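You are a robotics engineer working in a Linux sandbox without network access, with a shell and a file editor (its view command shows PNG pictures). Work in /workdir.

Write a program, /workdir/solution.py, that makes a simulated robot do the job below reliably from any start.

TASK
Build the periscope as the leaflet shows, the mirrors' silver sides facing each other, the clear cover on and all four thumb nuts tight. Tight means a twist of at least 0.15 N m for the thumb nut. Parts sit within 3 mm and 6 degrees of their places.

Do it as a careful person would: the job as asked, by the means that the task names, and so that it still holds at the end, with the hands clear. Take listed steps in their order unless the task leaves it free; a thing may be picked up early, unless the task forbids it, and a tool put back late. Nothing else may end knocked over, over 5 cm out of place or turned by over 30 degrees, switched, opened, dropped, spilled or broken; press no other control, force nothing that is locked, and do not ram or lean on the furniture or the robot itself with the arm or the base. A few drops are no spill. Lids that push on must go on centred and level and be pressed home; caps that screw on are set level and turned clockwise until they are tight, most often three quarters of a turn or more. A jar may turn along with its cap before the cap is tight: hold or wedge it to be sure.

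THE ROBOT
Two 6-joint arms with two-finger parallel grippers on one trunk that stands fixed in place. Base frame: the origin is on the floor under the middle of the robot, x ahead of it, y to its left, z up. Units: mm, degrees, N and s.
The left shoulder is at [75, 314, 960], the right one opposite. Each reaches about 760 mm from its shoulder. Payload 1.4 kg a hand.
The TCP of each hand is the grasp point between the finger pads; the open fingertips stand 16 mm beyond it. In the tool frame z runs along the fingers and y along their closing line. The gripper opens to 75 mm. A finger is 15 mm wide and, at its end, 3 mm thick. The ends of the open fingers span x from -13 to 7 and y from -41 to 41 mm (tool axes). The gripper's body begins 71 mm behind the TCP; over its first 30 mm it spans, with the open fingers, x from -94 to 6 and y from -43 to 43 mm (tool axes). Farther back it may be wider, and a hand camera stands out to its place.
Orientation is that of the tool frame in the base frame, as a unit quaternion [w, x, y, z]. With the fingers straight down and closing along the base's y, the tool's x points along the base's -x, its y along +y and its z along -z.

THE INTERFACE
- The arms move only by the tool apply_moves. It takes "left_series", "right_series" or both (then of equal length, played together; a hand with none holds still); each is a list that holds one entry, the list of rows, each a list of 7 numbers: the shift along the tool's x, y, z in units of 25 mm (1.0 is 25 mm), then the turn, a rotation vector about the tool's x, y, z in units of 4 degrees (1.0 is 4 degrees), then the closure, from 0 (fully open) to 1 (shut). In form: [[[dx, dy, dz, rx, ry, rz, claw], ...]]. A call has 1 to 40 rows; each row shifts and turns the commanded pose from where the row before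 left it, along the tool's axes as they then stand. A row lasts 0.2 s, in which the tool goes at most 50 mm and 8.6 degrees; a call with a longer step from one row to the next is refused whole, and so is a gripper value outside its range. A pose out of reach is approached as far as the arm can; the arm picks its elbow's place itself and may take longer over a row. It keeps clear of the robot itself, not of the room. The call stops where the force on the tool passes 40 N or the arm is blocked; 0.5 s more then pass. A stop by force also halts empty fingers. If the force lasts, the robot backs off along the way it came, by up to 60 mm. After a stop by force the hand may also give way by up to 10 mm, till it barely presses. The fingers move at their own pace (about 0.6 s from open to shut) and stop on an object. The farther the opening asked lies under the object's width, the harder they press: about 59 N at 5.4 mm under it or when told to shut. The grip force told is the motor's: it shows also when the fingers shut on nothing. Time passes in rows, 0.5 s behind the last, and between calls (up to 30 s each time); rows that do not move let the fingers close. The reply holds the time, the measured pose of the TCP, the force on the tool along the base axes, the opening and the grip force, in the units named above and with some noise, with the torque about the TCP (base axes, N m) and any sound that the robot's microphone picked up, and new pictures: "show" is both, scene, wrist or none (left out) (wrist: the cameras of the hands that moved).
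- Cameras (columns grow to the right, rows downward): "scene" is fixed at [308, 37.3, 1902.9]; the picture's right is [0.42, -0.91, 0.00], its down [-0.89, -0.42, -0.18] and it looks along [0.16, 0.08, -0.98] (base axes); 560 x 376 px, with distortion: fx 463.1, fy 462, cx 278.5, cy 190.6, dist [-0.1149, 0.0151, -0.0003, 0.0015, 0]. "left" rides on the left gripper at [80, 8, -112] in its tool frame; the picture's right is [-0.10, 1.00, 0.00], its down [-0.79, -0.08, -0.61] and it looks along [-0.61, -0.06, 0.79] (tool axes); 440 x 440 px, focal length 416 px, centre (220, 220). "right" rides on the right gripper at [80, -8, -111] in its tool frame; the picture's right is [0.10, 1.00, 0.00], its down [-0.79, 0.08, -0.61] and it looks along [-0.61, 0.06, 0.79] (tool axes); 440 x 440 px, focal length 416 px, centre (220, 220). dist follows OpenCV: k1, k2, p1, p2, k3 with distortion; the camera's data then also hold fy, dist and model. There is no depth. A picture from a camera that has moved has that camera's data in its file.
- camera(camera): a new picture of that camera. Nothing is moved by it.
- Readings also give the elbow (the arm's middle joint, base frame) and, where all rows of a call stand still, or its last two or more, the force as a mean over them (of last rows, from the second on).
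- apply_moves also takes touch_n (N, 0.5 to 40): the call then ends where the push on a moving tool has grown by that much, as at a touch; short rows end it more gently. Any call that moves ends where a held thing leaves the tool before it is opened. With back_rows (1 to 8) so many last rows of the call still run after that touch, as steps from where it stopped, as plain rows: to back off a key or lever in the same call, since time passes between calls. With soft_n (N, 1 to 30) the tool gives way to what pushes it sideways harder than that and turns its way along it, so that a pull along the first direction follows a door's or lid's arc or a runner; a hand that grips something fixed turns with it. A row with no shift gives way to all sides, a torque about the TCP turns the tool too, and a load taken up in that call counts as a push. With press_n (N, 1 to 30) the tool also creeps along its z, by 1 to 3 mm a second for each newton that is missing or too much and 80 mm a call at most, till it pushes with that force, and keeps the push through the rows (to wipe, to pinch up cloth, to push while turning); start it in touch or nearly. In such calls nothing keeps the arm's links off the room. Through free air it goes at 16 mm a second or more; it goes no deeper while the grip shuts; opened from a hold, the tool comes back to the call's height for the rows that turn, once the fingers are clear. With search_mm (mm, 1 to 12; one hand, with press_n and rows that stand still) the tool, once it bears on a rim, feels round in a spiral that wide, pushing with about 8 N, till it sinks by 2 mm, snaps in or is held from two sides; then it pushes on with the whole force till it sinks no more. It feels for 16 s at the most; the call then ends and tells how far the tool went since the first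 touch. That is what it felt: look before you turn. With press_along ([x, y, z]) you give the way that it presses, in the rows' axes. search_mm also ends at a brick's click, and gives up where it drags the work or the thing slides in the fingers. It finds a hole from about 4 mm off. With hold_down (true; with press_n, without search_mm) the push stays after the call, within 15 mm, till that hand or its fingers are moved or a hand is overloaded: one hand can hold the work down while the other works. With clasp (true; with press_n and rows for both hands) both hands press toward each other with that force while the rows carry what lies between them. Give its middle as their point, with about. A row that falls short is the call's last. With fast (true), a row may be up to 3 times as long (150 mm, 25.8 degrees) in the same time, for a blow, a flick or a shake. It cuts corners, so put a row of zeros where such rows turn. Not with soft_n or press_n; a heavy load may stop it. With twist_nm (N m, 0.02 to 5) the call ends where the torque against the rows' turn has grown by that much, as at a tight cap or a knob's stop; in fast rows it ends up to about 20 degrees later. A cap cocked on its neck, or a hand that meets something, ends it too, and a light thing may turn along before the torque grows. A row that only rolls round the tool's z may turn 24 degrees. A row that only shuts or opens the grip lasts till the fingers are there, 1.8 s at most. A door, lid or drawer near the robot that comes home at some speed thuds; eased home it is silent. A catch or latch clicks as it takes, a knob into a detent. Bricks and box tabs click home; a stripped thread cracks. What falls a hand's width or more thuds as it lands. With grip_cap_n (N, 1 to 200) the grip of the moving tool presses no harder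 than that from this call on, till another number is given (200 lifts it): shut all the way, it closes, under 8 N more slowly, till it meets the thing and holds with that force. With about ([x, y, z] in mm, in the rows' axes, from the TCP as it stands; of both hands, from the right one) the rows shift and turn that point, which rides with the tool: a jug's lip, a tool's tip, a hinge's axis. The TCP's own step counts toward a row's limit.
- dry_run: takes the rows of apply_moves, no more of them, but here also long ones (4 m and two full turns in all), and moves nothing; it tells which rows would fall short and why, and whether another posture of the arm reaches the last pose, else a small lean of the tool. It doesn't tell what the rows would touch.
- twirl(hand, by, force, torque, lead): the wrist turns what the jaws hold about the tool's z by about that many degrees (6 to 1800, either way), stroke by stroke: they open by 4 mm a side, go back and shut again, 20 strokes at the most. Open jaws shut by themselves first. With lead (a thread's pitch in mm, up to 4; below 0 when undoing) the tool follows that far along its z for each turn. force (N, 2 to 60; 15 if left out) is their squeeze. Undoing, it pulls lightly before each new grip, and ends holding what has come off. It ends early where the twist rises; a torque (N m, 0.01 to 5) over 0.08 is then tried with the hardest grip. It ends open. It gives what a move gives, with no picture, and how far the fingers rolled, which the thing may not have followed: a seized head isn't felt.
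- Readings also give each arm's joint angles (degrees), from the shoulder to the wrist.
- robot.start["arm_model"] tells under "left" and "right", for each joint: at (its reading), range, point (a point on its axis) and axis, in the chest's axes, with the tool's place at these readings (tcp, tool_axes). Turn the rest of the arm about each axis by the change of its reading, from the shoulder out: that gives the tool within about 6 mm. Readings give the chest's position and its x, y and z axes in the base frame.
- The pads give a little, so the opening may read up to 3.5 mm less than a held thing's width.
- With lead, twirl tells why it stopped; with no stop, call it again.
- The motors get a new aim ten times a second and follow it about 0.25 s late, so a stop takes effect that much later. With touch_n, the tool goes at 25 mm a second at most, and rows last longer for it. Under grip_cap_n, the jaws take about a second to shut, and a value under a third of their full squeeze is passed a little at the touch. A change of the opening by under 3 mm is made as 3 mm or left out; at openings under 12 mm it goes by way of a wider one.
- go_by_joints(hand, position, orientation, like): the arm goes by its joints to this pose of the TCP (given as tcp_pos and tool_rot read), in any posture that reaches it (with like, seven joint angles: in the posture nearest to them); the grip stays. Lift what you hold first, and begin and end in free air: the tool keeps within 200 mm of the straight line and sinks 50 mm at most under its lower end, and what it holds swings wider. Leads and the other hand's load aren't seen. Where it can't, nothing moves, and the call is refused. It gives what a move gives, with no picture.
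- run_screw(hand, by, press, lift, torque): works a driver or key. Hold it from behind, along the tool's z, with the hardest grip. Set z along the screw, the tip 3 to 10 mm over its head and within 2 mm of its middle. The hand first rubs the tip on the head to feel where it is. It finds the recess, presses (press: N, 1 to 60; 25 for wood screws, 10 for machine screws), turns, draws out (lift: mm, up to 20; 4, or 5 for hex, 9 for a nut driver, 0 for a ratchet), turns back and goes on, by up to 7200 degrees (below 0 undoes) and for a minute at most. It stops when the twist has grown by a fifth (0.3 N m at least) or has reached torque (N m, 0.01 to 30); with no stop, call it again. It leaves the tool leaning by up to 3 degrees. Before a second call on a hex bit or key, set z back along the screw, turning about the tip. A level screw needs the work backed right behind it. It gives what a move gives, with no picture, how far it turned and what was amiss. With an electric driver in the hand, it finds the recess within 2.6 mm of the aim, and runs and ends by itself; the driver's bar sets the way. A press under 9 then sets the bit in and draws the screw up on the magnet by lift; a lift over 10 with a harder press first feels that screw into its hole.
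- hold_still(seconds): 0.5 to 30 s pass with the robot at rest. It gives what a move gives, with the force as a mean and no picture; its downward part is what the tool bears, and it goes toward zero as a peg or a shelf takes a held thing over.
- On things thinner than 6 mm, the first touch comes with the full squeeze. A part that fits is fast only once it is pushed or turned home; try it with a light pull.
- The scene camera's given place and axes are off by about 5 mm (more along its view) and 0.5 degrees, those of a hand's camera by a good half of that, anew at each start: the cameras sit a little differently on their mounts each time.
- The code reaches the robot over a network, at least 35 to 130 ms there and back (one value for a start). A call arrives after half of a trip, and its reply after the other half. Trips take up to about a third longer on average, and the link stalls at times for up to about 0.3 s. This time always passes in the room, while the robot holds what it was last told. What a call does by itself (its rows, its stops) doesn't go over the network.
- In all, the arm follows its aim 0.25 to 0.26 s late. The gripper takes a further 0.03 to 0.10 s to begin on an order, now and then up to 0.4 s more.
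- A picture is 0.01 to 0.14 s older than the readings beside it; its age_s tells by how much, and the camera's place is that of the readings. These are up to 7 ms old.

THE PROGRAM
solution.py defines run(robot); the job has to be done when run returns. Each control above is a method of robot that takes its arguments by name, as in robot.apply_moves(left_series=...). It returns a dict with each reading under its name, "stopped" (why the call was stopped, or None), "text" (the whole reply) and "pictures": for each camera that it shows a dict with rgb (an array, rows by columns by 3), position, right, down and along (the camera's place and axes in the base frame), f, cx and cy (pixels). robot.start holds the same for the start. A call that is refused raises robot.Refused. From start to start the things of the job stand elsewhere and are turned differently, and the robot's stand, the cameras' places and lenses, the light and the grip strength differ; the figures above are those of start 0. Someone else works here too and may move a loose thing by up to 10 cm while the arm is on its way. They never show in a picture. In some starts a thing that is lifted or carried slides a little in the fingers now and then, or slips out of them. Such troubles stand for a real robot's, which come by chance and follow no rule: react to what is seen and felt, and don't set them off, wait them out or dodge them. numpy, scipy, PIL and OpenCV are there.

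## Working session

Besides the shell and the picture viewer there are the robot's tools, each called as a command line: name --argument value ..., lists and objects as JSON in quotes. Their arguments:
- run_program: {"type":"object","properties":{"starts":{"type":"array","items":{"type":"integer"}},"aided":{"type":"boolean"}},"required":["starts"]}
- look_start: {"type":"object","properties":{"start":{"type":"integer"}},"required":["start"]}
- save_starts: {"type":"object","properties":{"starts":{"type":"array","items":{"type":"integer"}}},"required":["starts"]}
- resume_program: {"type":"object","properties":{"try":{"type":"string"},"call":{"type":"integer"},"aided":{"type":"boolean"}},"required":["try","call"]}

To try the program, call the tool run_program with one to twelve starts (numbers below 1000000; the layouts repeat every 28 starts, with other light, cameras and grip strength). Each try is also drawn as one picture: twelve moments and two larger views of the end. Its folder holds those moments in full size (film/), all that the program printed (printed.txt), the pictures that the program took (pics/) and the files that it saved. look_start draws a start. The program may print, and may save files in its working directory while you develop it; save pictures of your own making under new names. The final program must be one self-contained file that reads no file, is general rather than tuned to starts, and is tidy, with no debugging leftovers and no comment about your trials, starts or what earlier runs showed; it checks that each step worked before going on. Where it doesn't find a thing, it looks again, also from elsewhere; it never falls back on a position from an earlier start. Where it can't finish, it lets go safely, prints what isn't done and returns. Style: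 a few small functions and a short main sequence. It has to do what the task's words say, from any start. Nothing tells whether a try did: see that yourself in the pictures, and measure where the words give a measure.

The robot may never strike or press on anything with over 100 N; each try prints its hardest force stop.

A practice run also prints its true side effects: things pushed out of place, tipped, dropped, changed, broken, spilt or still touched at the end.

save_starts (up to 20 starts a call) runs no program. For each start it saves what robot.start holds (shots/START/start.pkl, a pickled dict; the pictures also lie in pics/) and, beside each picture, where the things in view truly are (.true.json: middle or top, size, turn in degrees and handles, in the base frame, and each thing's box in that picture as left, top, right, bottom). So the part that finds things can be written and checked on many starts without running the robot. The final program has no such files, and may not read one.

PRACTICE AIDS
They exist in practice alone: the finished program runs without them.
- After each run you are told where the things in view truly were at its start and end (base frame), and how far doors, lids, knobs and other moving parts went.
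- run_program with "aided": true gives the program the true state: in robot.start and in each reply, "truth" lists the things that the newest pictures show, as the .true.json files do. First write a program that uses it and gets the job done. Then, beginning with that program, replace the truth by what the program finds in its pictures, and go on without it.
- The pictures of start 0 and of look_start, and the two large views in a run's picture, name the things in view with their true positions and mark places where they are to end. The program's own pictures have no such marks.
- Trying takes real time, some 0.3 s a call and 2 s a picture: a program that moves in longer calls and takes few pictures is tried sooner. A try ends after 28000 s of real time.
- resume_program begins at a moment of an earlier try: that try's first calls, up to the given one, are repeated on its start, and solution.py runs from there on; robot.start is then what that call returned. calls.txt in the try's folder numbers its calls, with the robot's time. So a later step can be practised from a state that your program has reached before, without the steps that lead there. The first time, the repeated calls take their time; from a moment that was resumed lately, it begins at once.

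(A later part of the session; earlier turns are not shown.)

```bash
cd /workdir; cat src/d_move.py src/e_parts.py
```

```text
# ---------------------------------------------------------------- looking around

# Where the hands look from: x, y, azimuth.  The right hand's are mirrored.
LOOKOUTS = [(300, 300, 0), (330, 130, -20), (330, 260, -55), (330, 350, 25), (400, 340, 15),
            (280, 150, -55), (330, 40, -40), (250, 340, 45), (230, 250, -10)]


def rest(arm):
    """Takes an arm out of the other's way."""
    T = shift(210, 1.15 * arm.root[1], 990) @ facing(0)
    if norm(gap(arm.pose, T)[:3]) > 40:
        arm.travel(T)


def choose(bench, arm):
    rest(bench.left if arm is bench.right else bench.right)
    return arm


def sweep(bench, arm):
    """Yields views of one half of the table."""
    side = np.sign(choose(bench, arm).root[1])
    for x, y, azimuth in LOOKOUTS:
        arm.travel(arm.above(shift(x, side * y, 990) @ facing(side * azimuth), 0))
        yield arm.look()


def calibrate(bench, arm):
    """Measures the camera's colour cast and its place on the hand."""
    for view in sweep(bench, arm):
        if bench.find_mount(view):
            arm.balance = view.balance()
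            return
    raise Failed(f"the {arm.side} camera does not show the fingers clearly")


def find_tray(bench, arm, tray, held=None):
    """Finds a tray anew: from around where it was, then from everywhere; returns the view."""
    around = (arm.look_at(tray.pose[:3, 3], 360, aside) for aside in (0, 40, -40))
    for view in chain(around if tray.seen is not None else (), sweep(bench, arm)):
        if bench.measure(view, tray, held):
            return view
    raise Failed(f"the {tray.name} is not to be seen")


def survey(bench):
    left, right, board, rack = bench.left, bench.right, bench.board, bench.rack
    calibrate(bench, left)
    find_tray(bench, left, rack)
    for aside in (30, -30):
        view = left.look_at(rack.pose[:3, 3], 330, aside)
        if bench.measure(view, rack):
            for k in np.flatnonzero([slot[0] == "mirror" for slot in SLOTS]):
                bench.mirror_turned[k] = red_side(view, rack.pose @ rack.seat(k)) > 0
    if not bench.mirror_turned:
        raise Failed("the mirrors are not to be seen")
    calibrate(bench, right)
    with suppress(Failed):
        find_tray(bench, right, board)
    for arm in (left, right):
        find_tray(bench, choose(bench, arm), board)
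        for aside in (40, -40):
            bench.measure(arm.look_at(board.pose[:3, 3], 310, aside), board)
    look_for_mat(bench)
    look_for_cover(bench)


def look_for_mat(bench):
    views = []
    for view in sweep(bench, bench.right):
        views.append(view)
        if len(views) >= 4 and bench.find_mat(views):
            return
    raise Failed("the cover's board is not to be seen")


def look_for_cover(bench):
    arm, middle = choose(bench, bench.right), bench.mat.pose[:3, 3]
    if bench.cover is not None:
        view = arm.look_at(bench.cover[:3, 3], 300)
        cover, share = locate([view], cover_edges, bench.cover, [5, 5, 3, 2, 2, 2], (14, 9, 6))
        if share > 0.65:
            bench.cover = cover
            return
    for x, y in ((0, 40), (-90, 90), (70, 90), (-80, -60), (70, -60), (-40, 200)):
        cover = find_cover(arm.look_at(middle + [x, y, 0], 320))
        if cover is not None:
            bench.cover = cover
            return
    raise Failed("the cover is not to be seen")


def approach(bench, arm, tray, T, heights, held=None):
    """Comes down over a pose T in a tray's frame; returns the views, one from each height."""
    for _ in range(3):
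        if arm.room(tray.pose @ T) < 0:
            break
        arm.travel(arm.above(tray.pose @ T, heights[0]))
        views = []
        for k, height in enumerate(heights):
            before = tray.pose @ T
            if k:
                way = np.linspace(heights[k - 1], height, 4)[1:]
                arm.move(*[arm.above(tray.seen @ T, h) for h in way])
            views.append(arm.look())
            if not bench.measure(views[-1], tray, held, anywhere=False) or norm(
                    gap(before, tray.pose @ T)[:3]) > 12:
                leave(arm, max(heights[0], 100) - height)
                find_tray(bench, arm, tray, held)
                break
        else:
            return views
    raise Failed(f"the {tray.name} is not where the arm can work on it")


def leave(arm, height):
    """Rises from where the hand is."""
    start = arm.pose
    arm.move(*[arm.above(start, h) for h in np.linspace(0, height, 6)[1:]])


# ---------------------------------------------------------------- sliding the board and the rack

def part_hold(flip, lean):
    """The tool's pose in the frame of a wall, pane or mirror that it holds by the top."""
    return turn(z=flip) @ shift(-4, 0, HEIGHT / 2 - 20 + TIP) @ facing(0, lean)


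def cover_hold(flip, lean):
    return turn(z=flip) @ shift(-4, 0, 2 * PLATE[2] + 6 + TIP) @ facing(0, lean)


def handholds(tray):
    """Ways to take hold of a tray: the tool's pose in its frame, the width held, the opening."""
    ways = list(product((0, 10, 20), (0, 180)))
    if tray.covered:
        return [(COVER_SEAT @ cover_hold(flip, lean), 2 * HANDLE[1], 45) for lean, flip in ways]
    if any(tray.filled):
        return [(tray.seat(k) @ part_hold(flip, lean), THICK, 30) for lean, flip in ways
                for k in np.flatnonzero(tray.filled)]
    rim = list(product((0, 10, 20), (0, 180), (-10, -35, 12)))
    rim += [(lean, flip, x) for lean in (0, 10, 20, 30) for flip, x in ((0, -55), (180, 55))]
    return [(turn(z=side) @ shift(x, 51.75, -7) @ facing(flip, lean) @ shift(z=-TIP), 16.5, 21.5)
            for lean, flip, x in rim for side in (0, 180)]


def route(bench, tray, suits):
    """The shortest free way, as a list of places, to a place whose pose suits; or None."""
    blocks = [other.block for other in (bench.board, bench.rack, bench.mat) if other is not tray]
    if tray is bench.board:
        blocks.append((shift(-35) @ level(bench.home, TRAY_TOP), bench.rack.half + [35, 0, 0], 0))
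    if not bench.board.covered:
        blocks.append((raised(bench.cover, 30), PLATE, 0))
    steps = [np.arange(-20, 21) * 10, np.arange(-20, 21) * 10, np.arange(-32, 33) * 6]
    places = np.stack(np.meshgrid(*steps, indexing="ij"), -1) + tray.place
    outline = np.pad(ring(tray.half, 20), ((0, 0), (0, 1)))
    clear = np.array([clearance(apply(level(slab, TABLE), outline), blocks) for slab in places])
    start = (20, 20, 32)
    on_table = (places[..., 0] > min(bench.front, tray.place[0]) - 1) & (
        places[..., 0] < max(bench.home[0], tray.place[0]) + 1)
    free = on_table & (clear > min(12, clear[start] - 2))
    front = np.zeros_like(free)
    front[start] = True
    wave = np.where(front, 0, -1)
    while front.any():
        cells = np.argwhere(front & (clear > 12))
        good = cells[suits(level(places[tuple(cells.T)], tray.top))] if len(cells) else []
        if len(good):
            way = [good[norm(good - start, axis=1).argmin()]]
            for count in range(wave.max() - 1, -1, -1):
                near = np.argwhere(wave == count)
                near = near[abs(near - way[-1]).max(1) == 1]
                straight = start + (way[-1] - start) * count / (count + 1)
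                way.append(near[norm(near - straight, axis=1).argmin()])
            return places[tuple(np.array(way[::-1]).T)]
        front = binary_dilation(front, np.ones((3, 3, 3))) & free & (wave < 0)
        wave[front] = wave.max() + 1
    return None


def drag(bench, tray, places):
    """Slides a tray along as much of a way as one grip allows."""
    poses, options = level(places, tray.top), []
    for arm, (T, width, opening) in product((bench.left, bench.right), handholds(tray)):
        room = np.minimum.accumulate(arm.room(poses @ T, raised(poses @ T, 20)))
        count = int((room > 3).sum())
        options.append(((count, min(room[count - 1], 10)), arm, T, width, opening))
    (count, _), arm, T, width, opening = max(options, key=lambda option: option[0])
    if count < 2:
        raise Failed(f"the {tray.name} is out of reach")
    choose(bench, arm).claw = 0.0
    approach(bench, arm, tray, T, (115, 40))
    start = tray.place.copy()
    if norm(start - places[0]) > 15:
        return leave(arm, 75)
    grasp(arm, tray.seen @ T, width, opening)
    play = 5 * (width == THICK) * unit(gap(poses[0], poses[count - 1])[:3])
    arm.haul(shift(*play) @ poses[1:count] @ inv(poses[0]) @ arm.pose)
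    end = arm.pose @ inv(T)
    tray.place[:] = *end[:2, 3], start[2] + wrap(bearing(end[:, 0]) - start[2])
    bench.loosen(tray, 6)
    release(arm, opening, 115)
    arm.claw = 0.0
    find_tray(bench, arm, tray)
    if tray is bench.rack:
        bench.pulled += tray.place - start


def bring(bench, tray, *wishes):
    """Slides a tray until wish(its pose, degrees to spare) holds, for the first wish it can meet."""
    for wish in wishes:
        for _ in range(6):
            if wish(tray.pose[None], 2.5)[0]:
                return
            way = route(bench, tray, lambda poses: wish(poses, 6))
            if way is None:
                break
            drag(bench, tray, way)
    raise Failed(f"the {tray.name} could not be brought into reach")


def grasp(arm, T, width, opening):
    """Comes in along the fingers to T and grips a thing of this width."""
    arm.claw = 1 - opening / 75
    arm.move(T @ shift(z=-27), still=3)
    for goal in (T @ shift(z=-12), T):
        arm.settle(goal, 0.6, 3)
        miss = twist(inv(goal) @ arm.pose)
        if norm(miss[:2]) > 3.5 or miss[2] < -4.5:
            break
    else:
        if width - 3.5 < arm.grip(0) < width + 1.5:
            return
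    release(arm, opening, 100)
    raise Failed("the grip missed")


def lift(arm, height):
    arm.origin = arm.pose
    arm.move(arm.above(arm.origin, 12), step=8)
    leave(arm, height - 12)


def release(arm, opening, height):
    arm.origin = None
    arm.relax()
    arm.grip(opening)
    leave(arm, height)


# ---------------------------------------------------------------- walls, panes and mirrors

def part_ways(bench, groove):
    """Ways to fill a groove: the slot, and the tool's poses in the rack's and the board's frame."""
    kind, rack = GROOVES[groove][0], bench.rack
    ways = []
    for lean, slot, flip, half_turn in product((0, 10, 20), np.flatnonzero(rack.filled), (0, 180),
                                               (False, True)):
        if SLOTS[slot][0] == kind and bench.mirror_turned.get(slot, half_turn) == half_turn:
            ways.append((slot, rack.seat(slot) @ part_hold(flip, lean),
                         bench.board.seat(groove) @ part_hold(flip + 180 * half_turn, lean)))
    return ways


def slot_room(arm, rack_poses, T):
    return arm.room(rack_poses @ T, raised(rack_poses @ T, 20))


def groove_room(arm, board_poses, T):
    return arm.room(*[raised(board_poses @ T @ turn(y=pitch), height)
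                      for pitch, height in product((5, -5), (0, 55))])


def can_fill(bench, grooves, poses, spare):
    """At which of these poses of the board the left arm can fill some grooves."""
    good = np.ones(len(poses), bool)
    for groove in grooves:
        ways = part_ways(bench, groove)
        near = [way for way in ways if slot_room(bench.left, bench.rack.pose, way[1]) > 4]
        good &= np.max([groove_room(bench.left, poses, T) for _, _, T in near or ways], 0) > spare
    return good


def near_home(bench, poses, within):
    """At which of these poses the rack is near where it was found, and turned as it was."""
    return (norm(poses[:, :2, 3] - bench.home[:2], axis=1) < within) & (
        abs(wrap(bearing(poses[:, :2, 0].T) - bench.home[2])) < 5 + within / 20)


def plan_part(bench, groove):
    """Brings the board and the rack into reach, and chooses a way to fill a groove."""
    arm, rack, board = bench.left, bench.rack, bench.board
    empty = np.flatnonzero(np.logical_not(board.filled))
    if not all(part_ways(bench, k) for k in empty):
        raise Failed("a part is missing from the rack")
    bring(bench, board,
          lambda *at: can_fill(bench, empty, *at) & can_cover(bench, *at),
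          lambda *at: can_fill(bench, empty, *at), lambda *at: can_fill(bench, [groove], *at))
    ways = [way for way in part_ways(bench, groove) if groove_room(arm, board.pose, way[2]) > 2]
    bring(bench, rack, lambda poses, spare: near_home(bench, poses, 130 - 5 * spare) & (
        np.max([slot_room(arm, poses, T) for _, T, _ in ways], 0) > spare))
    return max(ways, key=lambda way: min(
        slot_room(arm, rack.pose, way[1]), groove_room(arm, board.pose, way[2]), 6))


def draw_out(bench, tray, k, T):
    """Takes the part out of slot k."""
    arm = choose(bench, bench.left)
    arm.claw = 0.4
    approach(bench, arm, tray, T, (100, 35))
    grasp(arm, tray.seen @ T, THICK, 30)
    tray.filled[k] = False
    bench.loosen(tray, 1.5)
    lift(arm, 100)


def insert(bench, tray, k, T):
    """Sets the held part into slot k, where the tool will have about pose T: one corner goes in
    first, slides to the slot's end, and the rest is lowered after it."""
    arm, kind, seat = bench.left, tray.slots[k][0], tray.seat(k)
    toward = -seat[:3, 3] if kind == "pane" else T[:3, 0]
    lead = np.sign(toward @ seat[:3, 0] + 1e-6)
    corner, hold = shift(lead * LENGTH[kind] / 2, 0, -HEIGHT / 2), inv(seat) @ T

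    def tool(inset, aside, height, pitch):
        tilted = shift(-lead * inset, aside, height) @ turn(y=lead * pitch)
        return seat @ corner @ tilted @ inv(corner) @ hold

    def go(*points):
        """Returns where the leading corner then is: inset, aside and above the slot's floor."""
        arm.move(*[tray.seen @ tool(*point) for point in points], step=2.5)
        say('  corner', np.array(points[-1]), twist(inv(tray.seen @ seat @ corner) @ arm.pose @ inv(hold) @ corner), arm.force)
        return (inv(tray.seen @ seat @ corner) @ arm.pose @ inv(hold) @ corner)[:3, 3] * [-lead, 1, 1]

    views = approach(bench, arm, tray, tool(4, 0, 0, 5), (100, 65, 22),
                     (inv(hold), part_half(kind) + 2))
    hold = in_hand(views, lambda eye: held_part_edges(kind, hold, eye), hold, masked=False)
    say('in hand', kind, twist(inv(T) @ seat @ hold))
    arm.settle(tray.seen @ tool(4, 0, 14, 5))
    bench.loosen(tray, 3)
    aside = 0.0
    for guess in (0, 0, 1.5, -1.5, 3, -3):
        _, reached, height = go((4, aside + guess, 13.5, 5), (4, aside + guess, 3.5, 5))
        if height < SUNK - 2:
            break
        aside += guess - reached
    for push in (6, 11, 16):
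        if go((-push, aside, 6.5, 5))[0] < -0.8:
            break
    go((-push, aside, 5, 0), (-push, aside, 1, 0), (-1, 0, 0, 0), (-1, 0, -3.5, 0))
    feet = apply(arm.pose @ inv(hold), corners(part_half(kind))[1::2])[:, 2]
    say('  feet', feet - (tray.seen @ seat @ corner)[2, 3])
    if feet.max() > (tray.seen @ seat @ corner)[2, 3] + SUNK / 2:
        arm.relax()
        leave(arm, 85)
        return False
    release(arm, 20, 95)
    tray.filled[k] = True
    return True


def stands_well(bench, groove, view):
    off, share = seating(view, bench.board, groove)
    say('seating', groove, off, share)
    return share > 0.5 and abs(off[2]) < 2.5 and norm(off[3:]) < 4


def set_part(bench, groove):
    """Fills a groove from the rack, or sets the part that is in it anew."""
    arm, board = bench.left, bench.board
    if board.filled[groove]:
        holds = [board.seat(groove) @ part_hold(*way) for way in product((0, 180), (0, 10, 20))]
        bring(bench, board, lambda poses, spare: np.max(
            [groove_room(arm, poses, T) for T in holds], 0) > spare)
        pick = put = max(holds, key=lambda T: min(groove_room(arm, board.pose, T), 6))
        tray, slot = board, groove
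    else:
        tray, (slot, pick, put) = bench.rack, plan_part(bench, groove)
    draw_out(bench, tray, slot, pick)
    try:
        if not any(insert(bench, board, groove, put) for _ in range(3)):
            raise Failed(f"the {GROOVES[groove][0]} does not go into its groove")
    except Failed:
        if arm.origin is not None:
            any(insert(bench, tray, slot, pick) for _ in range(3))
        raise
    arm.grip(75)
    view = arm.look()
    if not (bench.measure(view, board) and stands_well(bench, groove, view)):
        raise Failed(f"the {GROOVES[groove][0]} does not stand well")


def push_rack(bench, way):
    """Pushes the empty rack some way, with the backs of the shut fingers against its edge."""
    arm, rack, along = bench.left, bench.rack, unit(way)
    edge = 1 / max(abs(along @ rack.pose[:3, :2]) / rack.half[:2])
    point = rack.pose[:3, 3] - along * (edge + 5) - UP * (rack.half[2] / 2)
    tools = [pose(point) @ turn(z=bearing(along)) @ turn(y=-8) @ facing(side) @ shift(z=-TIP)
             for side in (90, -90)]
    T = max(tools, key=lambda T: arm.room(T, shift(*way) @ T))
    start, before = shift(*-12 * along) @ T, rack.place.copy()
    if arm.room(start, shift(*way) @ T) < 0:
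        raise Failed("the rack is out of reach")
    arm.claw = 1.0
    arm.travel(arm.above(start, 115))
    arm.move(raised(start, 15))
    arm.settle(start, 2, 2)
    arm.haul([shift(*along * far) @ T for far in np.linspace(0, norm(way), int(norm(way) / 8) + 2)])
    rack.place[:2] += gap(T, arm.pose)[:2]
    bench.loosen(rack, 8)
    arm.relax()
    arm.move(shift(*-8 * along) @ arm.pose)
    leave(arm, 120)
    arm.claw = 0.0
    try:
        find_tray(bench, arm, rack)
    finally:
        bench.pulled += rack.place - before


def put_rack_back(bench):
    for _ in range(4):
        if norm(bench.pulled[:2]) < 38:
            return
        find_tray(bench, choose(bench, bench.left), bench.rack)
        push_rack(bench, np.r_[-bench.pulled[:2] + 8 * unit(bench.pulled[:2]), 0])
    raise Failed("the rack does not go back")


# ---------------------------------------------------------------- the cover

def cover_ways(bench):
    """Ways to carry the cover: the tool's poses in the cover's and in the board's frame."""
    ways = [(cover_hold(flip, lean), COVER_SEAT @ cover_hold(other, lean))
            for lean, flip, other in product((0, 10, 20, 30), (0, 180), (0, 180))]
    return [way for way in ways if bench.right.room(raised(bench.cover @ way[0], 15)) > 3] or ways


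def can_cover(bench, poses, spare):
    """At which of these poses of the board the right arm can put the cover on."""
    return np.max([bench.right.room(raised(poses @ T, 25)) for _, T in cover_ways(bench)], 0) > spare


def lift_cover(bench, pick):
    """Takes the cover by its handle."""
    arm = choose(bench, bench.right)
    arm.travel(arm.above(bench.cover @ pick, 110))
    for height in (80, 30):
        arm.move(arm.above(bench.cover @ pick, height))
        cover, share = locate([arm.look()], cover_edges, bench.cover, [3, 3, 2, 1, 1, 1.5])
        if share < 0.5:
            leave(arm, 110 - height)
            raise Failed("the cover was not where it had been")
        bench.cover = cover
    grasp(arm, cover @ pick, 2 * HANDLE[1], 50)
    lift(arm, 130)


def thread_on(bench, T, height):
    """Lowers the held thing from the studs' tips, so far above, until the tool has pose T.
    Where it is held up, the hand stirs it in growing circles."""
    arm, goal = bench.right, bench.board.seen @ T
    arm.settle(raised(goal, height + 3))
    bench.loosen(bench.board, 3)
    angles = np.radians(range(0, 361, 30))
    circle = np.c_[np.cos(angles), np.sin(angles), np.zeros((13, 3)), 0.4 * np.sin(2 * angles)]
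    for radius in (0, 0, 3, 4, 6, 6, 8, 10):
        aim = raised(goal, max(height - 4, -1))
        arm.move(*[nudged(aim, radius * v) for v in circle[:1 + 12 * radius]], raised(aim, -4), step=3)
        height = gap(goal, arm.pose)[2]
        say('  thread', radius, gap(goal, arm.pose), arm.force, arm.reply['right_wrist_torque'])
        if height < 2:
            return True
    arm.relax()
    leave(arm, 60)
    return False


def fit_cover(bench):
    arm, board = bench.right, bench.board
    look_for_cover(bench)
    bring(bench, board, lambda *at: can_cover(bench, *at))
    pick, put = max(cover_ways(bench),
                    key=lambda way: min(arm.room(raised(board.pose @ way[1], 25)), 6))
    lift_cover(bench, pick)
    hold = inv(COVER_SEAT) @ put
    for _ in range(3):
        views = approach(bench, arm, board, put, (90, 55, 28), (inv(hold) @ HANDLE_PLACE, HANDLE + 2))
        seen = in_hand(views, cover_edges, hold)
        say('in hand cover', twist(inv(hold) @ seen))
        if thread_on(bench, COVER_SEAT @ seen, STUD_TOP - COVER_SEAT[2, 3]):
            break
    else:
        raise Failed("the cover does not go over the studs")
    release(arm, 50, 80)
    arm.grip(75)
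    view, board.covered = arm.look(), True
    if not bench.measure(view, board):
        view = find_tray(bench, arm, board)
    bench.cover, share = locate([view], cover_edges, board.seen @ COVER_SEAT, [2, 2, 4, 2, 2, 1])
    off = gap(board.seen @ COVER_SEAT, bench.cover)
    say('cover seat', off, share)
    if share > 0.5 and (off[2] > 3 or norm(off[3:5]) > 2):
        board.covered = False
        raise Failed("the cover does not lie flat")
```

```bash
cd /workdir; cat src/f_nuts.py src/g_main.py; cat dev/hook.py; cat dev/build.py
```

```text
# ---------------------------------------------------------------- finding the loose nuts

def off_tray(tray, point):
    """How far a point lies outside a tray's outline; below zero inside."""
    return (abs(apply(inv(tray.pose), point)[:2]) - tray.half[:2]).max()


def spots_in(bench, view):
    """Points on the table where a view may show loose nuts, and their pixels."""
    spots = []
    for pixel in dark_spots(view):
        on_mat = off_tray(bench.mat, view.ground(pixel, TABLE + 16)) < 0
        point = view.ground(pixel, (bench.mat.top if on_mat else TABLE) + 10)
        aside = min(off_tray(bench.board, point), off_tray(bench.rack, point),
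                    off_tray(bench.board, view.ground(pixel, TRAY_TOP + NUT_HOME)) - 8)
        if aside > 0 and point[0] > bench.front - 80 and norm(point - bench.right.root) < 760:
            spots.append((point, pixel))
    return spots


def look_for_nuts(bench, everywhere):
    """Lists the spots that may be nuts: sure ones first, of these the ones on the cover's board."""
    arm, mat = choose(bench, bench.right), bench.mat
    arm.claw = 0.0
    views = [arm.look_at(mat.pose[:3, 3] + [x, y, 0], 395, aside) for x, y, aside in (
        (-80, -60, 0), (-40, -110, 0), (40, -175, 25), (120, -60, -30), (80, 20, 0))]
    if sum(bench.measure(view, mat, anywhere=False) for view in views) < 2:
        if not bench.find_mat(views):
            look_for_mat(bench)
    if everywhere:
        views += sweep(bench, arm)
    points = [point for view in views for point, _ in spots_in(bench, view)]
    groups = []
    while points:
        near = max(([p for p in points if norm(p - q) < 20] for q in points), key=len)
        points = [p for p in points if not any(p is q for q in near)]
        groups.append((np.median(near, axis=0), len(near)))
    groups.sort(key=lambda group: (group[1] < 2, off_tray(mat, group[0]) > 0, group[0][0]))
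    bench.spots = [point for point, _ in groups]
    say('spots', [(*p[:2].round().tolist(), n) for p, n in groups])


def examine(bench, point):
    """The pose of the nut near a point, or None; also the other spots that are seen near it.
    The hand goes low only when a look from higher up has shown a nut."""
    arm = choose(bench, bench.right)
    arm.claw, views = 0.0, []
    for distance, aside, height in ((240, 40, 110), (185, 0, 62)):
        views.append(arm.look_at(point, distance, aside, TABLE + height))
        bench.measure(views[-1], bench.mat, anywhere=False)
        spots = sorted(spots_in(bench, views[-1]), key=lambda spot: norm(spot[0] - point))
        if not spots or norm(spots[0][0] - point) > 35:
            return None, []
        point, pixel = spots[0]
        beyond = off_tray(bench.mat, point)
        nut = find_nut(views, pixel, [bench.mat.top] * int(beyond < 12) + [TABLE] * int(beyond > -12))
        if nut is None:
            break
    return nut, [other for other, _ in spots[1:]]


def next_nut(bench):
    for everywhere in (False, True):
        look_for_nuts(bench, everywhere)
        while bench.spots:
            nut, others = examine(bench, bench.spots.pop(0))
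            if nut is not None:
                return nut, others
    raise Failed("no loose nut is to be seen")


# ---------------------------------------------------------------- picking a nut up

NUT_OPENING, LEANS = 40, np.arange(-38, 45, 2)


def obstacles(bench, others):
    """The periscope and the other nuts, as blocks."""
    return bench.obstacles() + [(raised(pose(point), 14), np.zeros(2), 16)
                                for point in others + bench.spots]


def steps_left(tilt):
    """About how many more grips a nut needs that is let go at this tilt."""
    return np.interp(tilt, [0, 20, 21, 67, 68, 90, 108, 109, 159, 160, 180],
                     [1, 1.5, 9, 9, 2.5, 2, 2.5, 9, 9, 3.5, 3])


def nut_grips(nut):
    """Grips by the rim or the faces: the nut's frame, the tool's pose, the width, and the share
    of the nut's side that the pads cover."""
    rim = [(nut @ turn(z=angle), 1, 0.0, 2 * NUT_BODY[0]) for angle in range(0, 360, 10)]
    faces = [(nut, 2, -2.5, NUT_BODY[2] - NUT_COLLAR[1])]
    touched = {1: np.outer(np.linspace(-6, 6, 9), UP), 2: np.pad(ring(np.array([4, 4]), 4), ((0, 0), (0, 1)))}
    ways = np.array([turn(y=-lean) @ shift(x, 0, depth - TIP)
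                     for lean, x, depth in product(range(-36, 55, 4), (-2, 1, 4), (1, 3.5, 6))])
    for (frame, axis, middle, width), sign in [*product(rim, [1]), *product(faces, (1, -1))]:
        closing = sign * frame[:3, axis]
        if abs(closing[2]) < 0.45:
            down = unit(closing * closing[2] - UP)
            tools = pose(apply(frame, UP * middle), np.c_[np.cross(closing, down), closing, down]) @ ways
            x, _, z = np.moveaxis(apply(inv(tools) @ frame, touched[axis]), -1, 0)
            shares = ((z < TIP - 1) & (x < 4.8) & (x > 0.89 * (z - TIP) - 4.3)).mean(1)
            yield from ((frame, T, width, share) for T, share in zip(tools, shares) if share > 0.4)


def choose_grip(bench, nut, others):
    """The grip that takes a nut safely and furthest toward standing flat side up.

    Returns the nut's frame, the tool's pose in it, the width, and the lean at which to set it down:
    None if it is fit for a stud as it is."""
    frames, tools, widths, shares = map(np.array, zip(*nut_grips(nut)))
    known = max(apply(bench.mat.pose, corners(bench.mat.half))[:, 0].max() + 10, nut[0, 3] + 30)
    blocks = obstacles(bench, others) + [
        bench.mat.block, (shift(z=TABLE), np.full(2, 2000), 0),
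        (shift(known + 500, 0, TABLE + 90), np.array([500, 2000]), 0)]
    room = bench.right.room(tools, raised(tools, 10))
    clear = np.full(len(tools), -9.0)
    clear[room > 0] = clearance(apply(tools[room > 0], hand_outline(NUT_OPENING)), blocks)
    holds = inv(frames) @ tools
    ups = holds[:, 2, :3] @ np.array([facing(0, lean)[2, :3] for lean in LEANS]).T
    steps = steps_left(np.degrees(np.arccos(np.clip(ups, -1, 1))))
    ready = (nut[2, 2] > 0.999) & (abs(tools[:, 2, 1]) < 0.05) & (tools[:, 2, 0] < 0.1)
    cost = np.where(ready, abs(tools[:, 2, 0]), steps.min(1))
    merit = (np.minimum(room, 4) + 5 * np.minimum(room - 1, 0) + np.minimum(clear, 3)
             + 4 * np.minimum(clear - 1.5, 0) + 4 * shares - 3 * abs(tools[:, 2, 1]) - 3 * cost)
    k = merit.argmax()
    say('grip', 'tilt %.0f' % np.degrees(np.arccos(min(nut[2, 2], 1))), nut[:3, 3], 'az %.0f lean %.0f side %.0f' % (bearing(-tools[k, :, 0]), -np.degrees(np.arcsin(tools[k, 2, 0])), np.degrees(np.arcsin(tools[k, 2, 1]))), 'room %.1f clear %.1f share %.2f cost %.2f w %.0f' % (room[k], clear[k], shares[k], cost[k], widths[k]), None if ready[k] else LEANS[steps[k].argmin()])
    if room[k] < 0 or clear[k] < -3:
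        raise Failed("a nut lies where the hand cannot take it")
    return frames[k], holds[k], widths[k], None if ready[k] else LEANS[steps[k].argmin()]


def take_nut(bench, nut, hold, width):
    arm = bench.right
    arm.travel(arm.above(nut @ hold @ shift(z=-30), 25))
    arm.move(nut @ hold @ shift(z=-30))
    view = arm.look()
    bench.measure(view, bench.mat, anywhere=False)
    seen, share = locate([view], nut_edges, slid(view, nut_edges, nut), [3, 3, 3, 2, 2, 0.01])
    say('nut again', gap(nut, seen), share)
    if share < 0.5:
        leave(arm, 60)
        raise Failed("the nut was not where it had been")
    nut = pose(view.ground(view.pixels(inv(view.camera), seen[:3, 3]), (nut + seen)[2, 3] / 2), nut[:3, :3])
    grasp(arm, nut @ hold, width, NUT_OPENING)
    lift(arm, 75)


def work_place(bench, others):
    """An upright pose on the cover's board where the hand has room to lean both ways."""
    places = np.array([pose(apply(bench.mat.pose, [x, y, 0])) @ turn(z=azimuth) for x, y, azimuth
                       in product(range(-90, 91, 30), range(-60, 61, 30), range(-120, 121, 15))])
    tools = [raised(places, 12) @ facing(0, lean) @ shift(z=4 - TIP) for lean in (LEANS[0], 0, LEANS[-1])]
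    blocks = obstacles(bench, others)
    clear = np.min([clearance(apply(T, hand_outline(NUT_OPENING)), blocks) for T in tools], axis=0)
    room = bench.right.room(*tools, *[raised(T, 40) for T in tools])
    merit = np.minimum(np.minimum(room, clear / 2), 8) - places[:, 0, 3] / 200
    k = merit.argmax()
    say('work place', places[k, :3, 3], bearing(places[k, :, 0]), room[k], clear[k])
    return places[k]


def set_down(bench, hold, lean, others):
    """Sets the held nut on the cover's board with the hand at some lean; returns where."""
    arm, place = bench.right, work_place(bench, others)
    tool = place @ facing(0, lean)
    nut = tool @ inv(hold)
    point = place[:3, 3] + UP * rest_height(np.degrees(np.arccos(np.clip(nut[2, 2], -1, 1))))
    tool = shift(*(point - nut[:3, 3])) @ tool
    arm.travel(arm.above(tool, 60))
    arm.settle(raised(tool, 5), 0.8, 2)
    arm.move(raised(tool, -1), step=3)
    say('set down', gap(tool, arm.pose), arm.force)
    arm.origin = None
    arm.grip(NUT_OPENING)
    arm.move(tool @ shift(z=-25), arm.above(tool @ shift(z=-25), 40))
    return point


def fetch_nut(bench):
    """Takes a nut, turning it flat side up first; returns the tool's pose in its frame."""
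    nut, others = next_nut(bench)
    for _ in range(7):
        frame, hold, width, lean = choose_grip(bench, nut, others)
        take_nut(bench, frame, hold, width)
        if lean is None:
            return hold
        nut, others = examine(bench, set_down(bench, hold, lean, others))
        if nut is None:
            break
    raise Failed("the nut could not be turned flat side up")


# ---------------------------------------------------------------- screwing the nuts on

# A stroke turns a nut between two swings of the hand; so many leave it just above the cover.
SWINGS, RUN_DOWN = np.linspace(70, -70, 43), 12
# Heights of a nut above the board: just set on, and bearing on the cover.
NUT_LOOSE, NUT_HOME = 71.0, 65.5
# The wrist's torque: the most that a free nut shows, and what one shows that bears over 0.15 N m.
FREE_TWIST, TIGHT_TWIST = 0.13, 0.21


def over_stud(arm, board_poses, stud, swing):
    """The hand's pose for turning a nut, swung from the arm's own direction."""
    point = apply(board_poses @ shift(*stud), [UP * (NUT_HOME + 12)])[..., 0, :]
    azimuth = bearing(np.moveaxis(point - arm.root, -1, 0)) + swing
    places = np.stack([point[..., 0], point[..., 1], azimuth], -1)
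    return level(places, point[..., 2]) @ facing(0) @ shift(x=1.5)


def board_ahead(board, tools):
    """How squarely the camera faces the board from these poses, up to what is enough to see it."""
    return np.minimum((unit(tools[:, :3, 3] - board.pose[:3, 3]) * tools[:, :3, 0]).sum(1), 0.4)


def stud_room(bench, arm, board_poses, stud):
    """The degrees that an arm has to spare at a stud; none where it juts out over the table."""
    tools = [over_stud(arm, board_poses, stud, swing) for swing in SWINGS[::21]]
    return np.minimum(arm.room(*raised(np.array(tools), 12)), (tools[0][..., 0, 3] - bench.front + 85) / 4)


def reach_stud(bench, studs, arms):
    """One of these arms and a stud that it can work on; the board is moved if there is none."""
    def rooms(poses, studs=studs, arms=arms):
        return np.sort([np.max([stud_room(bench, arm, poses, stud) for arm in arms], axis=0)
                        for stud in studs], axis=0)

    def two(poses, spare):
        return rooms(poses)[-2:][0] > spare

    def all_four(poses, spare):
        return two(poses, spare) & (rooms(poses, STUDS, (bench.left, bench.right))[0] > spare)

    if rooms(bench.board.pose)[-1] < 2.5:
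        bring(bench, bench.board, all_four, two, lambda poses, spare: rooms(poses)[-1] > spare)
    return max(product(arms, studs), key=lambda way: stud_room(bench, way[0], bench.board.pose, way[1]))


def start_nut(bench, stud):
    """Fetches a nut and sets it on a stud."""
    arm, board = bench.right, bench.board
    hold = fetch_nut(bench)
    for _ in range(3):
        seats = np.array([shift(*stud, NUT_LOOSE) @ turn(z=angle) for angle in range(0, 360, 15)])
        tools = board.pose @ seats @ hold
        clear = clearance(apply(tools, hand_outline(NUT_OPENING)), [
            (board.pose @ COVER_SEAT @ raised(HANDLE_PLACE, HANDLE[2]), HANDLE, 0)])
        room = np.minimum(arm.room(tools, raised(tools, 15)), clear)
        seat = seats[(np.minimum(room, 6) + 2 * board_ahead(board, tools) + room / 100).argmax()]
        views = approach(bench, arm, board, seat @ hold, (60, 35, 16), (inv(hold), np.full(3, 14)))
        seen = in_hand(views, nut_edges, hold)
        say('in hand nut', twist(inv(hold) @ seen))
        if thread_on(bench, seat @ seen, STUD_TOP - NUT_COLLAR[1] - NUT_LOOSE):
            release(arm, NUT_OPENING, 40)
            board.nuts[stud] = 0
            return
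    raise Failed("the nut does not go onto its stud")


def nut_height(bench, view, stud):
    """How high the nut on a stud stands above the board."""
    board = bench.board
    seat = board.seen @ shift(*stud, (NUT_LOOSE + NUT_HOME) / 2)
    nut, share = locate([view], nut_edges, seat, [0.4, 0.4, 4, 1, 1, 0.01], (14, 9, 6))
    say('nut height', (inv(bench.board.seen) @ nut)[:3, 3], share, nut[:2,3], bench.board.place)
    if share < 0.35:
        if not board.nuts[stud]:
            del board.nuts[stud]
        raise Failed("the nut is not on its stud")
    return (inv(board.seen) @ nut)[2, 3]


def watch_nut(bench, arm, stud):
    """Brings a hand around the nut on a stud.  Yields the nut's height and the way of a stroke,
    after a new look each time."""
    def strokes(board_pose):
        return np.array([over_stud(arm, board_pose, stud, swing) for swing in SWINGS])

    board, way = bench.board, None
    choose(bench, arm).claw = 1 - NUT_OPENING / 75
    lookout = board_ahead(board, strokes(board.pose)).argmax()
    view = approach(bench, arm, board, inv(board.pose) @ strokes(board.pose)[lookout], (45, 15))[-1]
    for _ in range(12):
        fresh = strokes(board.seen)
        if norm(gap(arm.pose, fresh[lookout])[:2]) > 12 or arm.room(*fresh) < 0:
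            break
        height = nut_height(bench, view, stud)
        if way is None or norm(gap(way[0], fresh[0])[:2]) > 3.5:
            way = fresh
            swing(arm, way, 0)
            arm.settle(way[0])
        yield height, way
        bench.loosen(board, 3)
        swing(arm, way, lookout)
        view = arm.look()
        if not bench.measure(view, board):
            break
    raise Failed("the nut does not go down, or the board has moved")


def swing(arm, way, to):
    """Turns the hand along a stroke's way, to one of its poses."""
    at = np.argmin([norm(gap(T, arm.pose)[3:]) for T in way])
    if at != to:
        arm.move(*way[np.linspace(at, to, (abs(to - at) + 3) // 2).round().astype(int)[1:]])


@contextmanager
def nut_held(arm, way):
    """Grips a nut at the start of a stroke, so lightly that the pads slip before anything else
    gives.  Yields the stroke's way, which presses a little on the nut."""
    swing(arm, way, 0)
    if not 2 * NUT_BODY[0] - 3.5 < arm.grip(0, 25) < 2 * NUT_BODY[0] + 1.5:
        raise Failed("the grip missed the nut")
    yield raised(way, -2.5)
    arm.grip(36)


def fit_nut(bench):
    """Sets a nut on and runs it down to just above the cover.  Tightened before the others are
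    on, it would lever the cover up."""
    arm, strokes = bench.right, bench.board.nuts
    loose = [stud for stud in strokes if strokes[stud] < RUN_DOWN]
    _, stud = reach_stud(bench, loose or [stud for stud in STUDS if stud not in strokes], [arm])
    if not loose:
        start_nut(bench, stud)
    for _, way in watch_nut(bench, arm, stud):
        for _ in range(4):
            with nut_held(arm, way) as pressed:
                arm.move(*pressed[::2])
                say('stroke', arm.torque)
                strokes[stud] = RUN_DOWN if arm.torque > TIGHT_TWIST else strokes[stud] + 1
            if strokes[stud] == RUN_DOWN:
                return leave(arm, 60)


def wind(arm, way):
    """One stroke, in short steps where the nut resists; tells whether it kept resisting."""
    k, step, strain = 0, 1, 0.0
    with nut_held(arm, way) as pressed:
        while k < len(way) - 1 and strain < 0.25:
            arm.move(*pressed[k + 1:k + 1 + step][::-2][::-1])
            k, step = k + step, 6 if arm.torque < FREE_TWIST else 1
            strain += max(arm.torque - TIGHT_TWIST, 0)
            say('wind', k, arm.torque)
    return strain >= 0.25


def tighten_nut(bench):
    """Each nut is tightened twice, as its neighbour's tightening may ease it."""
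    times = bench.tightened
    arm, stud = reach_stud(bench, [(x, y) for x, y in STUDS if times[x, y] <= min(times[x, -y], 1)],
                           (bench.left, bench.right))
    for height, way in watch_nut(bench, arm, stud):
        if wind(arm, way) and height < NUT_LOOSE - 1.5:
            break
    times[stud] += 1
    bench.loosen(bench.board, 8)
    leave(arm, 60)


# ---------------------------------------------------------------- the job

def clear_hand(arm):
    """Puts back what a hand carries, opens it and lifts it away from the work."""
    arm.command = arm.reading
    if arm.origin is not None:
        leave(arm, max(arm.origin[2, 3] + 130 - arm.pose[2, 3], 1))
        arm.travel(arm.above(arm.origin, 130))
        arm.move(*[arm.above(arm.origin, height) for height in (90, 50, 15, 0)], step=10)
        arm.origin = None
    if arm.pose[2, 3] < 900:
        arm.grip(min(arm.opening + 14, 75))
        leave(arm, 910 - arm.pose[2, 3])
    arm.grip(75)


def attempt(bench, step, *details):
    """Does a step, starting it anew a few times if need be; tells whether it worked."""
    for _ in range(5):
        try:
            step(bench, *details)
            return True
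        except (Failed, bench.robot.Refused) as trouble:
            print(f"{step.__name__}: {trouble}")
            say('FAILED', step.__name__, details, trouble)
        for arm in (bench.left, bench.right):
            with suppress(Failed, bench.robot.Refused):
                clear_hand(arm)
    return False


def job():
    parts = [(f"the {GROOVES[k][0]} in groove {k + 1}", set_part, k) for k in range(len(GROOVES))]
    return [("finding the things", survey), *parts, ("the rack in its place", put_rack_back),
            ("the cover", fit_cover),
            *[(f"thumb nut {k + 1}", fit_nut) for k in range(len(STUDS))],
            *[("tightening a thumb nut", tighten_nut)] * 2 * len(STUDS)]


def run(robot):
    bench, steps = Bench(robot), job()
    while steps and attempt(bench, *steps[0][1:]):
        say('DONE', steps.pop(0)[0])
        keep(bench, steps)
    for arm in (bench.left, bench.right):
        with suppress(Failed, robot.Refused):
            rest(arm)
    print("Not done: " + "; ".join(step[0] for step in steps) if steps else "The periscope is built.")
# ---- development hooks
import pickle as _pk, time as _time, traceback as _tb
np.set_printoptions(precision=2,suppress=True,linewidth=220)
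_LOG=[];_OUT=[];_LAST=[];_N=[0]
def say(*a):
    with open('dbg.txt','a') as f: print(f'[{_N[0]}]',*a,file=f)
class _Rob:
    def __init__(s,r): s._r=r;s.start=r.start;s.Refused=r.Refused;_LOG.append(('start',{},r.start))
    def __getattr__(s,n):
        def f(**k):
            r=getattr(s._r,n)(**k);_LOG.append((n,k,r));_N[0]+=1
            ex=[l for l in r['text'].split('\n') if not l.startswith(('left_','right_','time_s','chest','left joints allow','right joints allow','taken','stops so far'))]
            sd=k.get('hand') or ('left' if 'left_series' in k else 'right' if 'right_series' in k else None)
            o={a:b for a,b in k.items() if 'series' not in a}
            if sd and sd+'_tcp_pos' in r: 
                with open('calls2.txt','a') as g: print(_N[0],r.get('time_s'),n,sd[0],o,r[sd+'_tcp_pos'],'F',r[sd+'_force'],'M',r[sd+'_wrist_torque'],'op',r[sd+'_opening'],r[sd+'_grasp_force'],r['stopped'] or '',ex or '',file=g)
            if ex or r['stopped']: say('  !',n,o,r['stopped'],ex)
            return r
        return f
def overlay(view,edges,T,txt='',s=1):
    im=np.uint8(np.where(np.isnan(view.clear),view.rgb*.8+[25,0,25],view.rgb))[:,:,::-1]
    im=cv2.resize(im,None,fx=s,fy=s,interpolation=cv2.INTER_CUBIC)
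    if edges is not None and len(edges.rows):
        at,n=edges.drawn(view,T);f,g,iv=edges.seek(view.clear,at,n,2)
        for p,q,ok,i in zip(at,f,g,iv):
            if i: cv2.circle(im,tuple(np.round((p+.5)*s-.5).astype(int)),1 if s>1 else 0,(0,255,0) if ok and norm(p-q)<1.3 else (255,0,0),-1)
    im=im[::-1,::-1].copy();cv2.putText(im,txt,(4,16),0,.5,(0,255,255),1);return im
_fit=fit
def fit(view,edges,frame,*a,**k):
    o=_fit(view,edges,frame,*a,**k);_LAST[:]=[view,edges,frame(o[0]),o[2],o[3]];return o
_measure=Bench.measure
def _m(self,view,tray,*a,**k):
    old=tray.place.copy();ok=_measure(self,view,tray,*a,**k)
    say('measure',view.arm.side[0],tray.name,ok,_LAST[3:],tray.place,'d',tray.place-old,'local',gap(tray.pose,tray.seen) if ok else '')
    cv2.imwrite(f'o{_N[0]:04d}_{tray.name}.jpg',overlay(*_LAST[:3],f'{_N[0]} {tray.name} {ok}'));return ok
Bench.measure=_m
def truth(r,name): return [t for t in r.get('truth',[]) if name in t['name']]
def guarded(main):
    def run(robot):
        try: main(_Rob(robot))
        except Exception:
            say(_tb.format_exc());print(_tb.format_exc()[-700:])
        _pk.dump(_LOG,open('log.pkl','wb'))
    return run
if 'run' in globals(): run=guarded(run)
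def _wrap(name,fmt):
    f=globals()[name]
    def g(*a,**k):
        r=f(*a,**k);say(name,*fmt(r,*a,**k));return r
    globals()[name]=g
_wrap('route',lambda r,b,t,s:(t.name,None) if r is None else (t.name,len(r),r[0],r[-1]))
_wrap('grasp',lambda r,arm,T,*a:(arm.side[0],gap(T,arm.pose),arm.opening))
def show(view,edges,T,name):
    import copy;v=copy.copy(view);v.clear=v.rgb;cv2.imwrite(f'o{_N[0]:04d}_{name}.jpg',overlay(v,edges,T,str(_N[0]),2))
_wrap('insert',lambda r,b,t,k,T,*a:(r,t.name,k))
_locate=locate
def locate(views,model,*a,**k):
    r=_locate(views,model,*a,**k)
    if len(views)==1: cv2.imwrite(f'o{_N[0]:04d}_loc.jpg',overlay(*_LAST[:3],f'{_N[0]} {r[1]:.2f}'))
    return r

_fn=find_nut
def find_nut(views,*a):
    T=_fn(views,*a);say('find_nut',None if T is None else (T[:3,3],T[:3,2]))
    v=views[-1];cv2.imwrite(f'o{_N[0]:04d}_nut.jpg',overlay(v,None if T is None else nut_edges(apply(inv(T),v.camera[:3,3])),None if T is None else inv(v.camera)@T,f'{_N[0]}'));return T
_AK=('claw','balance','given_mount','command');_TK=('filled','covered','nuts','seen');_BK=('spread','cover','pulled','mirror_turned','spots','tightened')
def keep(b,steps):
    D=dict(start=_LOG[0][2],state=b.state,left=len(steps),n=_N[0],b={k:getattr(b,k) for k in _BK},
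      arms=[{k:getattr(a,k) for k in _AK} for a in(b.left,b.right)],trays=[{k:getattr(a,k) for k in _TK} for a in(b.board,b.rack,b.mat)])
    _pk.dump(D,open(f'state_{_N[0]:04d}.pkl','wb'));say('TIME',b.left.reply['time_s'],b.right.reply['time_s'],'real %.0f cpu %.0f'%(_time.time()-_T0,_time.process_time()))
_T0=_time.time()
def restore(robot,f):
    D=_pk.load(open(f,'rb'));now=robot.start;robot.start=D['start'];_LOG[0]=('start',{},D['start']);b=Bench(robot);b.state[:]=D['state'];_N[0]=D['n']
    b.__dict__.update(D['b'])
    for o,d in zip((b.left,b.right,b.board,b.rack,b.mat),D['arms']+D['trays']): o.__dict__.update(d)
    for a in(b.left,b.right): a.take(now);a.command=a.reading
    return b,job()[-D['left']:] if D['left'] else []
import sys,glob
src=''.join(open(f).read() for f in sorted(glob.glob('/workdir/src/*.py')))
open('/workdir/dev/prog.py','w').write(src+'\ndef say(*a): print(*a) if TALK else 0\nTALK=1\ndef show(*a): pass\n')
if len(sys.argv)>1:
    src+='\n\n'+open('/workdir/dev/hook.py').read()
    for f in sys.argv[1:]:
        if f!='dev': src+='\n\n'+open(f).read()
open('/workdir/solution.py','w').write(src)
```

```bash
cd /workdir; cat dev/k2.py; ls dev
```

```text
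from replay import *
import time
P.TALK=0
def sim(s):
    t0=time.time()
    r=R();r.start=pickle.load(open(f'/workdir/shots/{s}/start.pkl','rb'));b=Bench(r);L=lay.layout(s);log=[]
    for tray,n,o in ((b.board,'grooved',OFF[0]),(b.rack,'rack',OFF[1]),(b.mat,'cover board',90)):
        t=lay.get(L,n)[0];tray.place[:]=*t['centre'][:2],wrap(t['yaw']+o,180)
    t=lay.get(L,'periscope cover')[0];b.cover=shift(*t['centre'][:2],752)@turn(z=t['yaw']+OFF[2])
    b.mirror_turned={6:False,7:True}
    def drag(bench,tray,places):
        poses, options = level(places, tray.top), []
        for arm, (T, width, opening) in product((bench.left, bench.right), handholds(tray)):
            room = np.minimum.accumulate(arm.room(poses @ T, raised(poses @ T, 20)))
            count = int((room > 3).sum())
            options.append(((count, min(room[count - 1], 10)), arm, T, width, opening))
        (count, _), arm, T, width, opening = max(options, key=lambda option: option[0])
        if count < 2: raise Failed(f"the {tray.name} is out of reach")
        d=places[count-1]-tray.place;log.append('%s%s(%d,%d,%d)L%d'%(tray.name[0],arm.side[0],*d,round(-np.degrees(np.arcsin(T[2,0])))))
        tray.place+=d
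        if tray is b.rack: b.pulled+=d
    P.drag=drag
    try:
        for g in range(8):
            slot,_,_=plan_part(b,g);b.rack.filled[slot]=False;b.board.filled[g]=True
        b.rack.place-=b.pulled;b.pulled*=0
        log.append('|');bring(b,b.board,lambda *at: can_cover(b,*at));b.board.covered=True;log.append('|')
        st=list(STUDS)
        while st: st.remove(reach_stud(b,st,[b.right])[1])
        log.append('|');turns={s:0 for s in STUDS}
        for _ in range(8):
            a,stud=reach_stud(b,[(x, y) for x, y in STUDS if turns[x, y] <= min(turns[x, -y], 1)],(b.left,b.right));turns[stud]+=1;log.append(a.side[0]+str(STUDS.index(stud)))
    except Failed as e: log.append('FAILED '+str(e))
    print(s,*log,b.pulled.round(),b.board.place.round(),'%.0fs'%(time.time()-t0),flush=True)
OFF=[0,90,0]
for s in sys.argv[1:]: sim(int(s))
__pycache__
build.py
c0.py
c1.py
c2.py
c3.py
c4.py
c5.py
c6.py
c7.py
c8.py
core.py
d.sh
d007.pkl
d_true.pkl
e1.py
e2.py
e3.py
e4.py
e5.py
e6.py
e6p.py
ed.py
f1.py
f2.py
g1.py
h1.py
h2.py
h3.py
h4.py
hook.py
k1.py
k2.out
k2.py
lay.py
logs.py
m1.py
m2.py
m3.py
m4.py
m4b.py
m5.py
m6.py
m7.py
n.sh
n1.py
n2.py
n3.py
n4.py
p.py
prog.py
q1.py
q2.py
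q3.py
q4.py
q5.py
q6.py
q7.py
r1.py
replay.py
res.sh
s.py
sheet.py
t1.py
t2.py
t3.py
t4.py
u1.py
u2.py
u3.py
u4.py
u5.py
u6.py
vis.py
```

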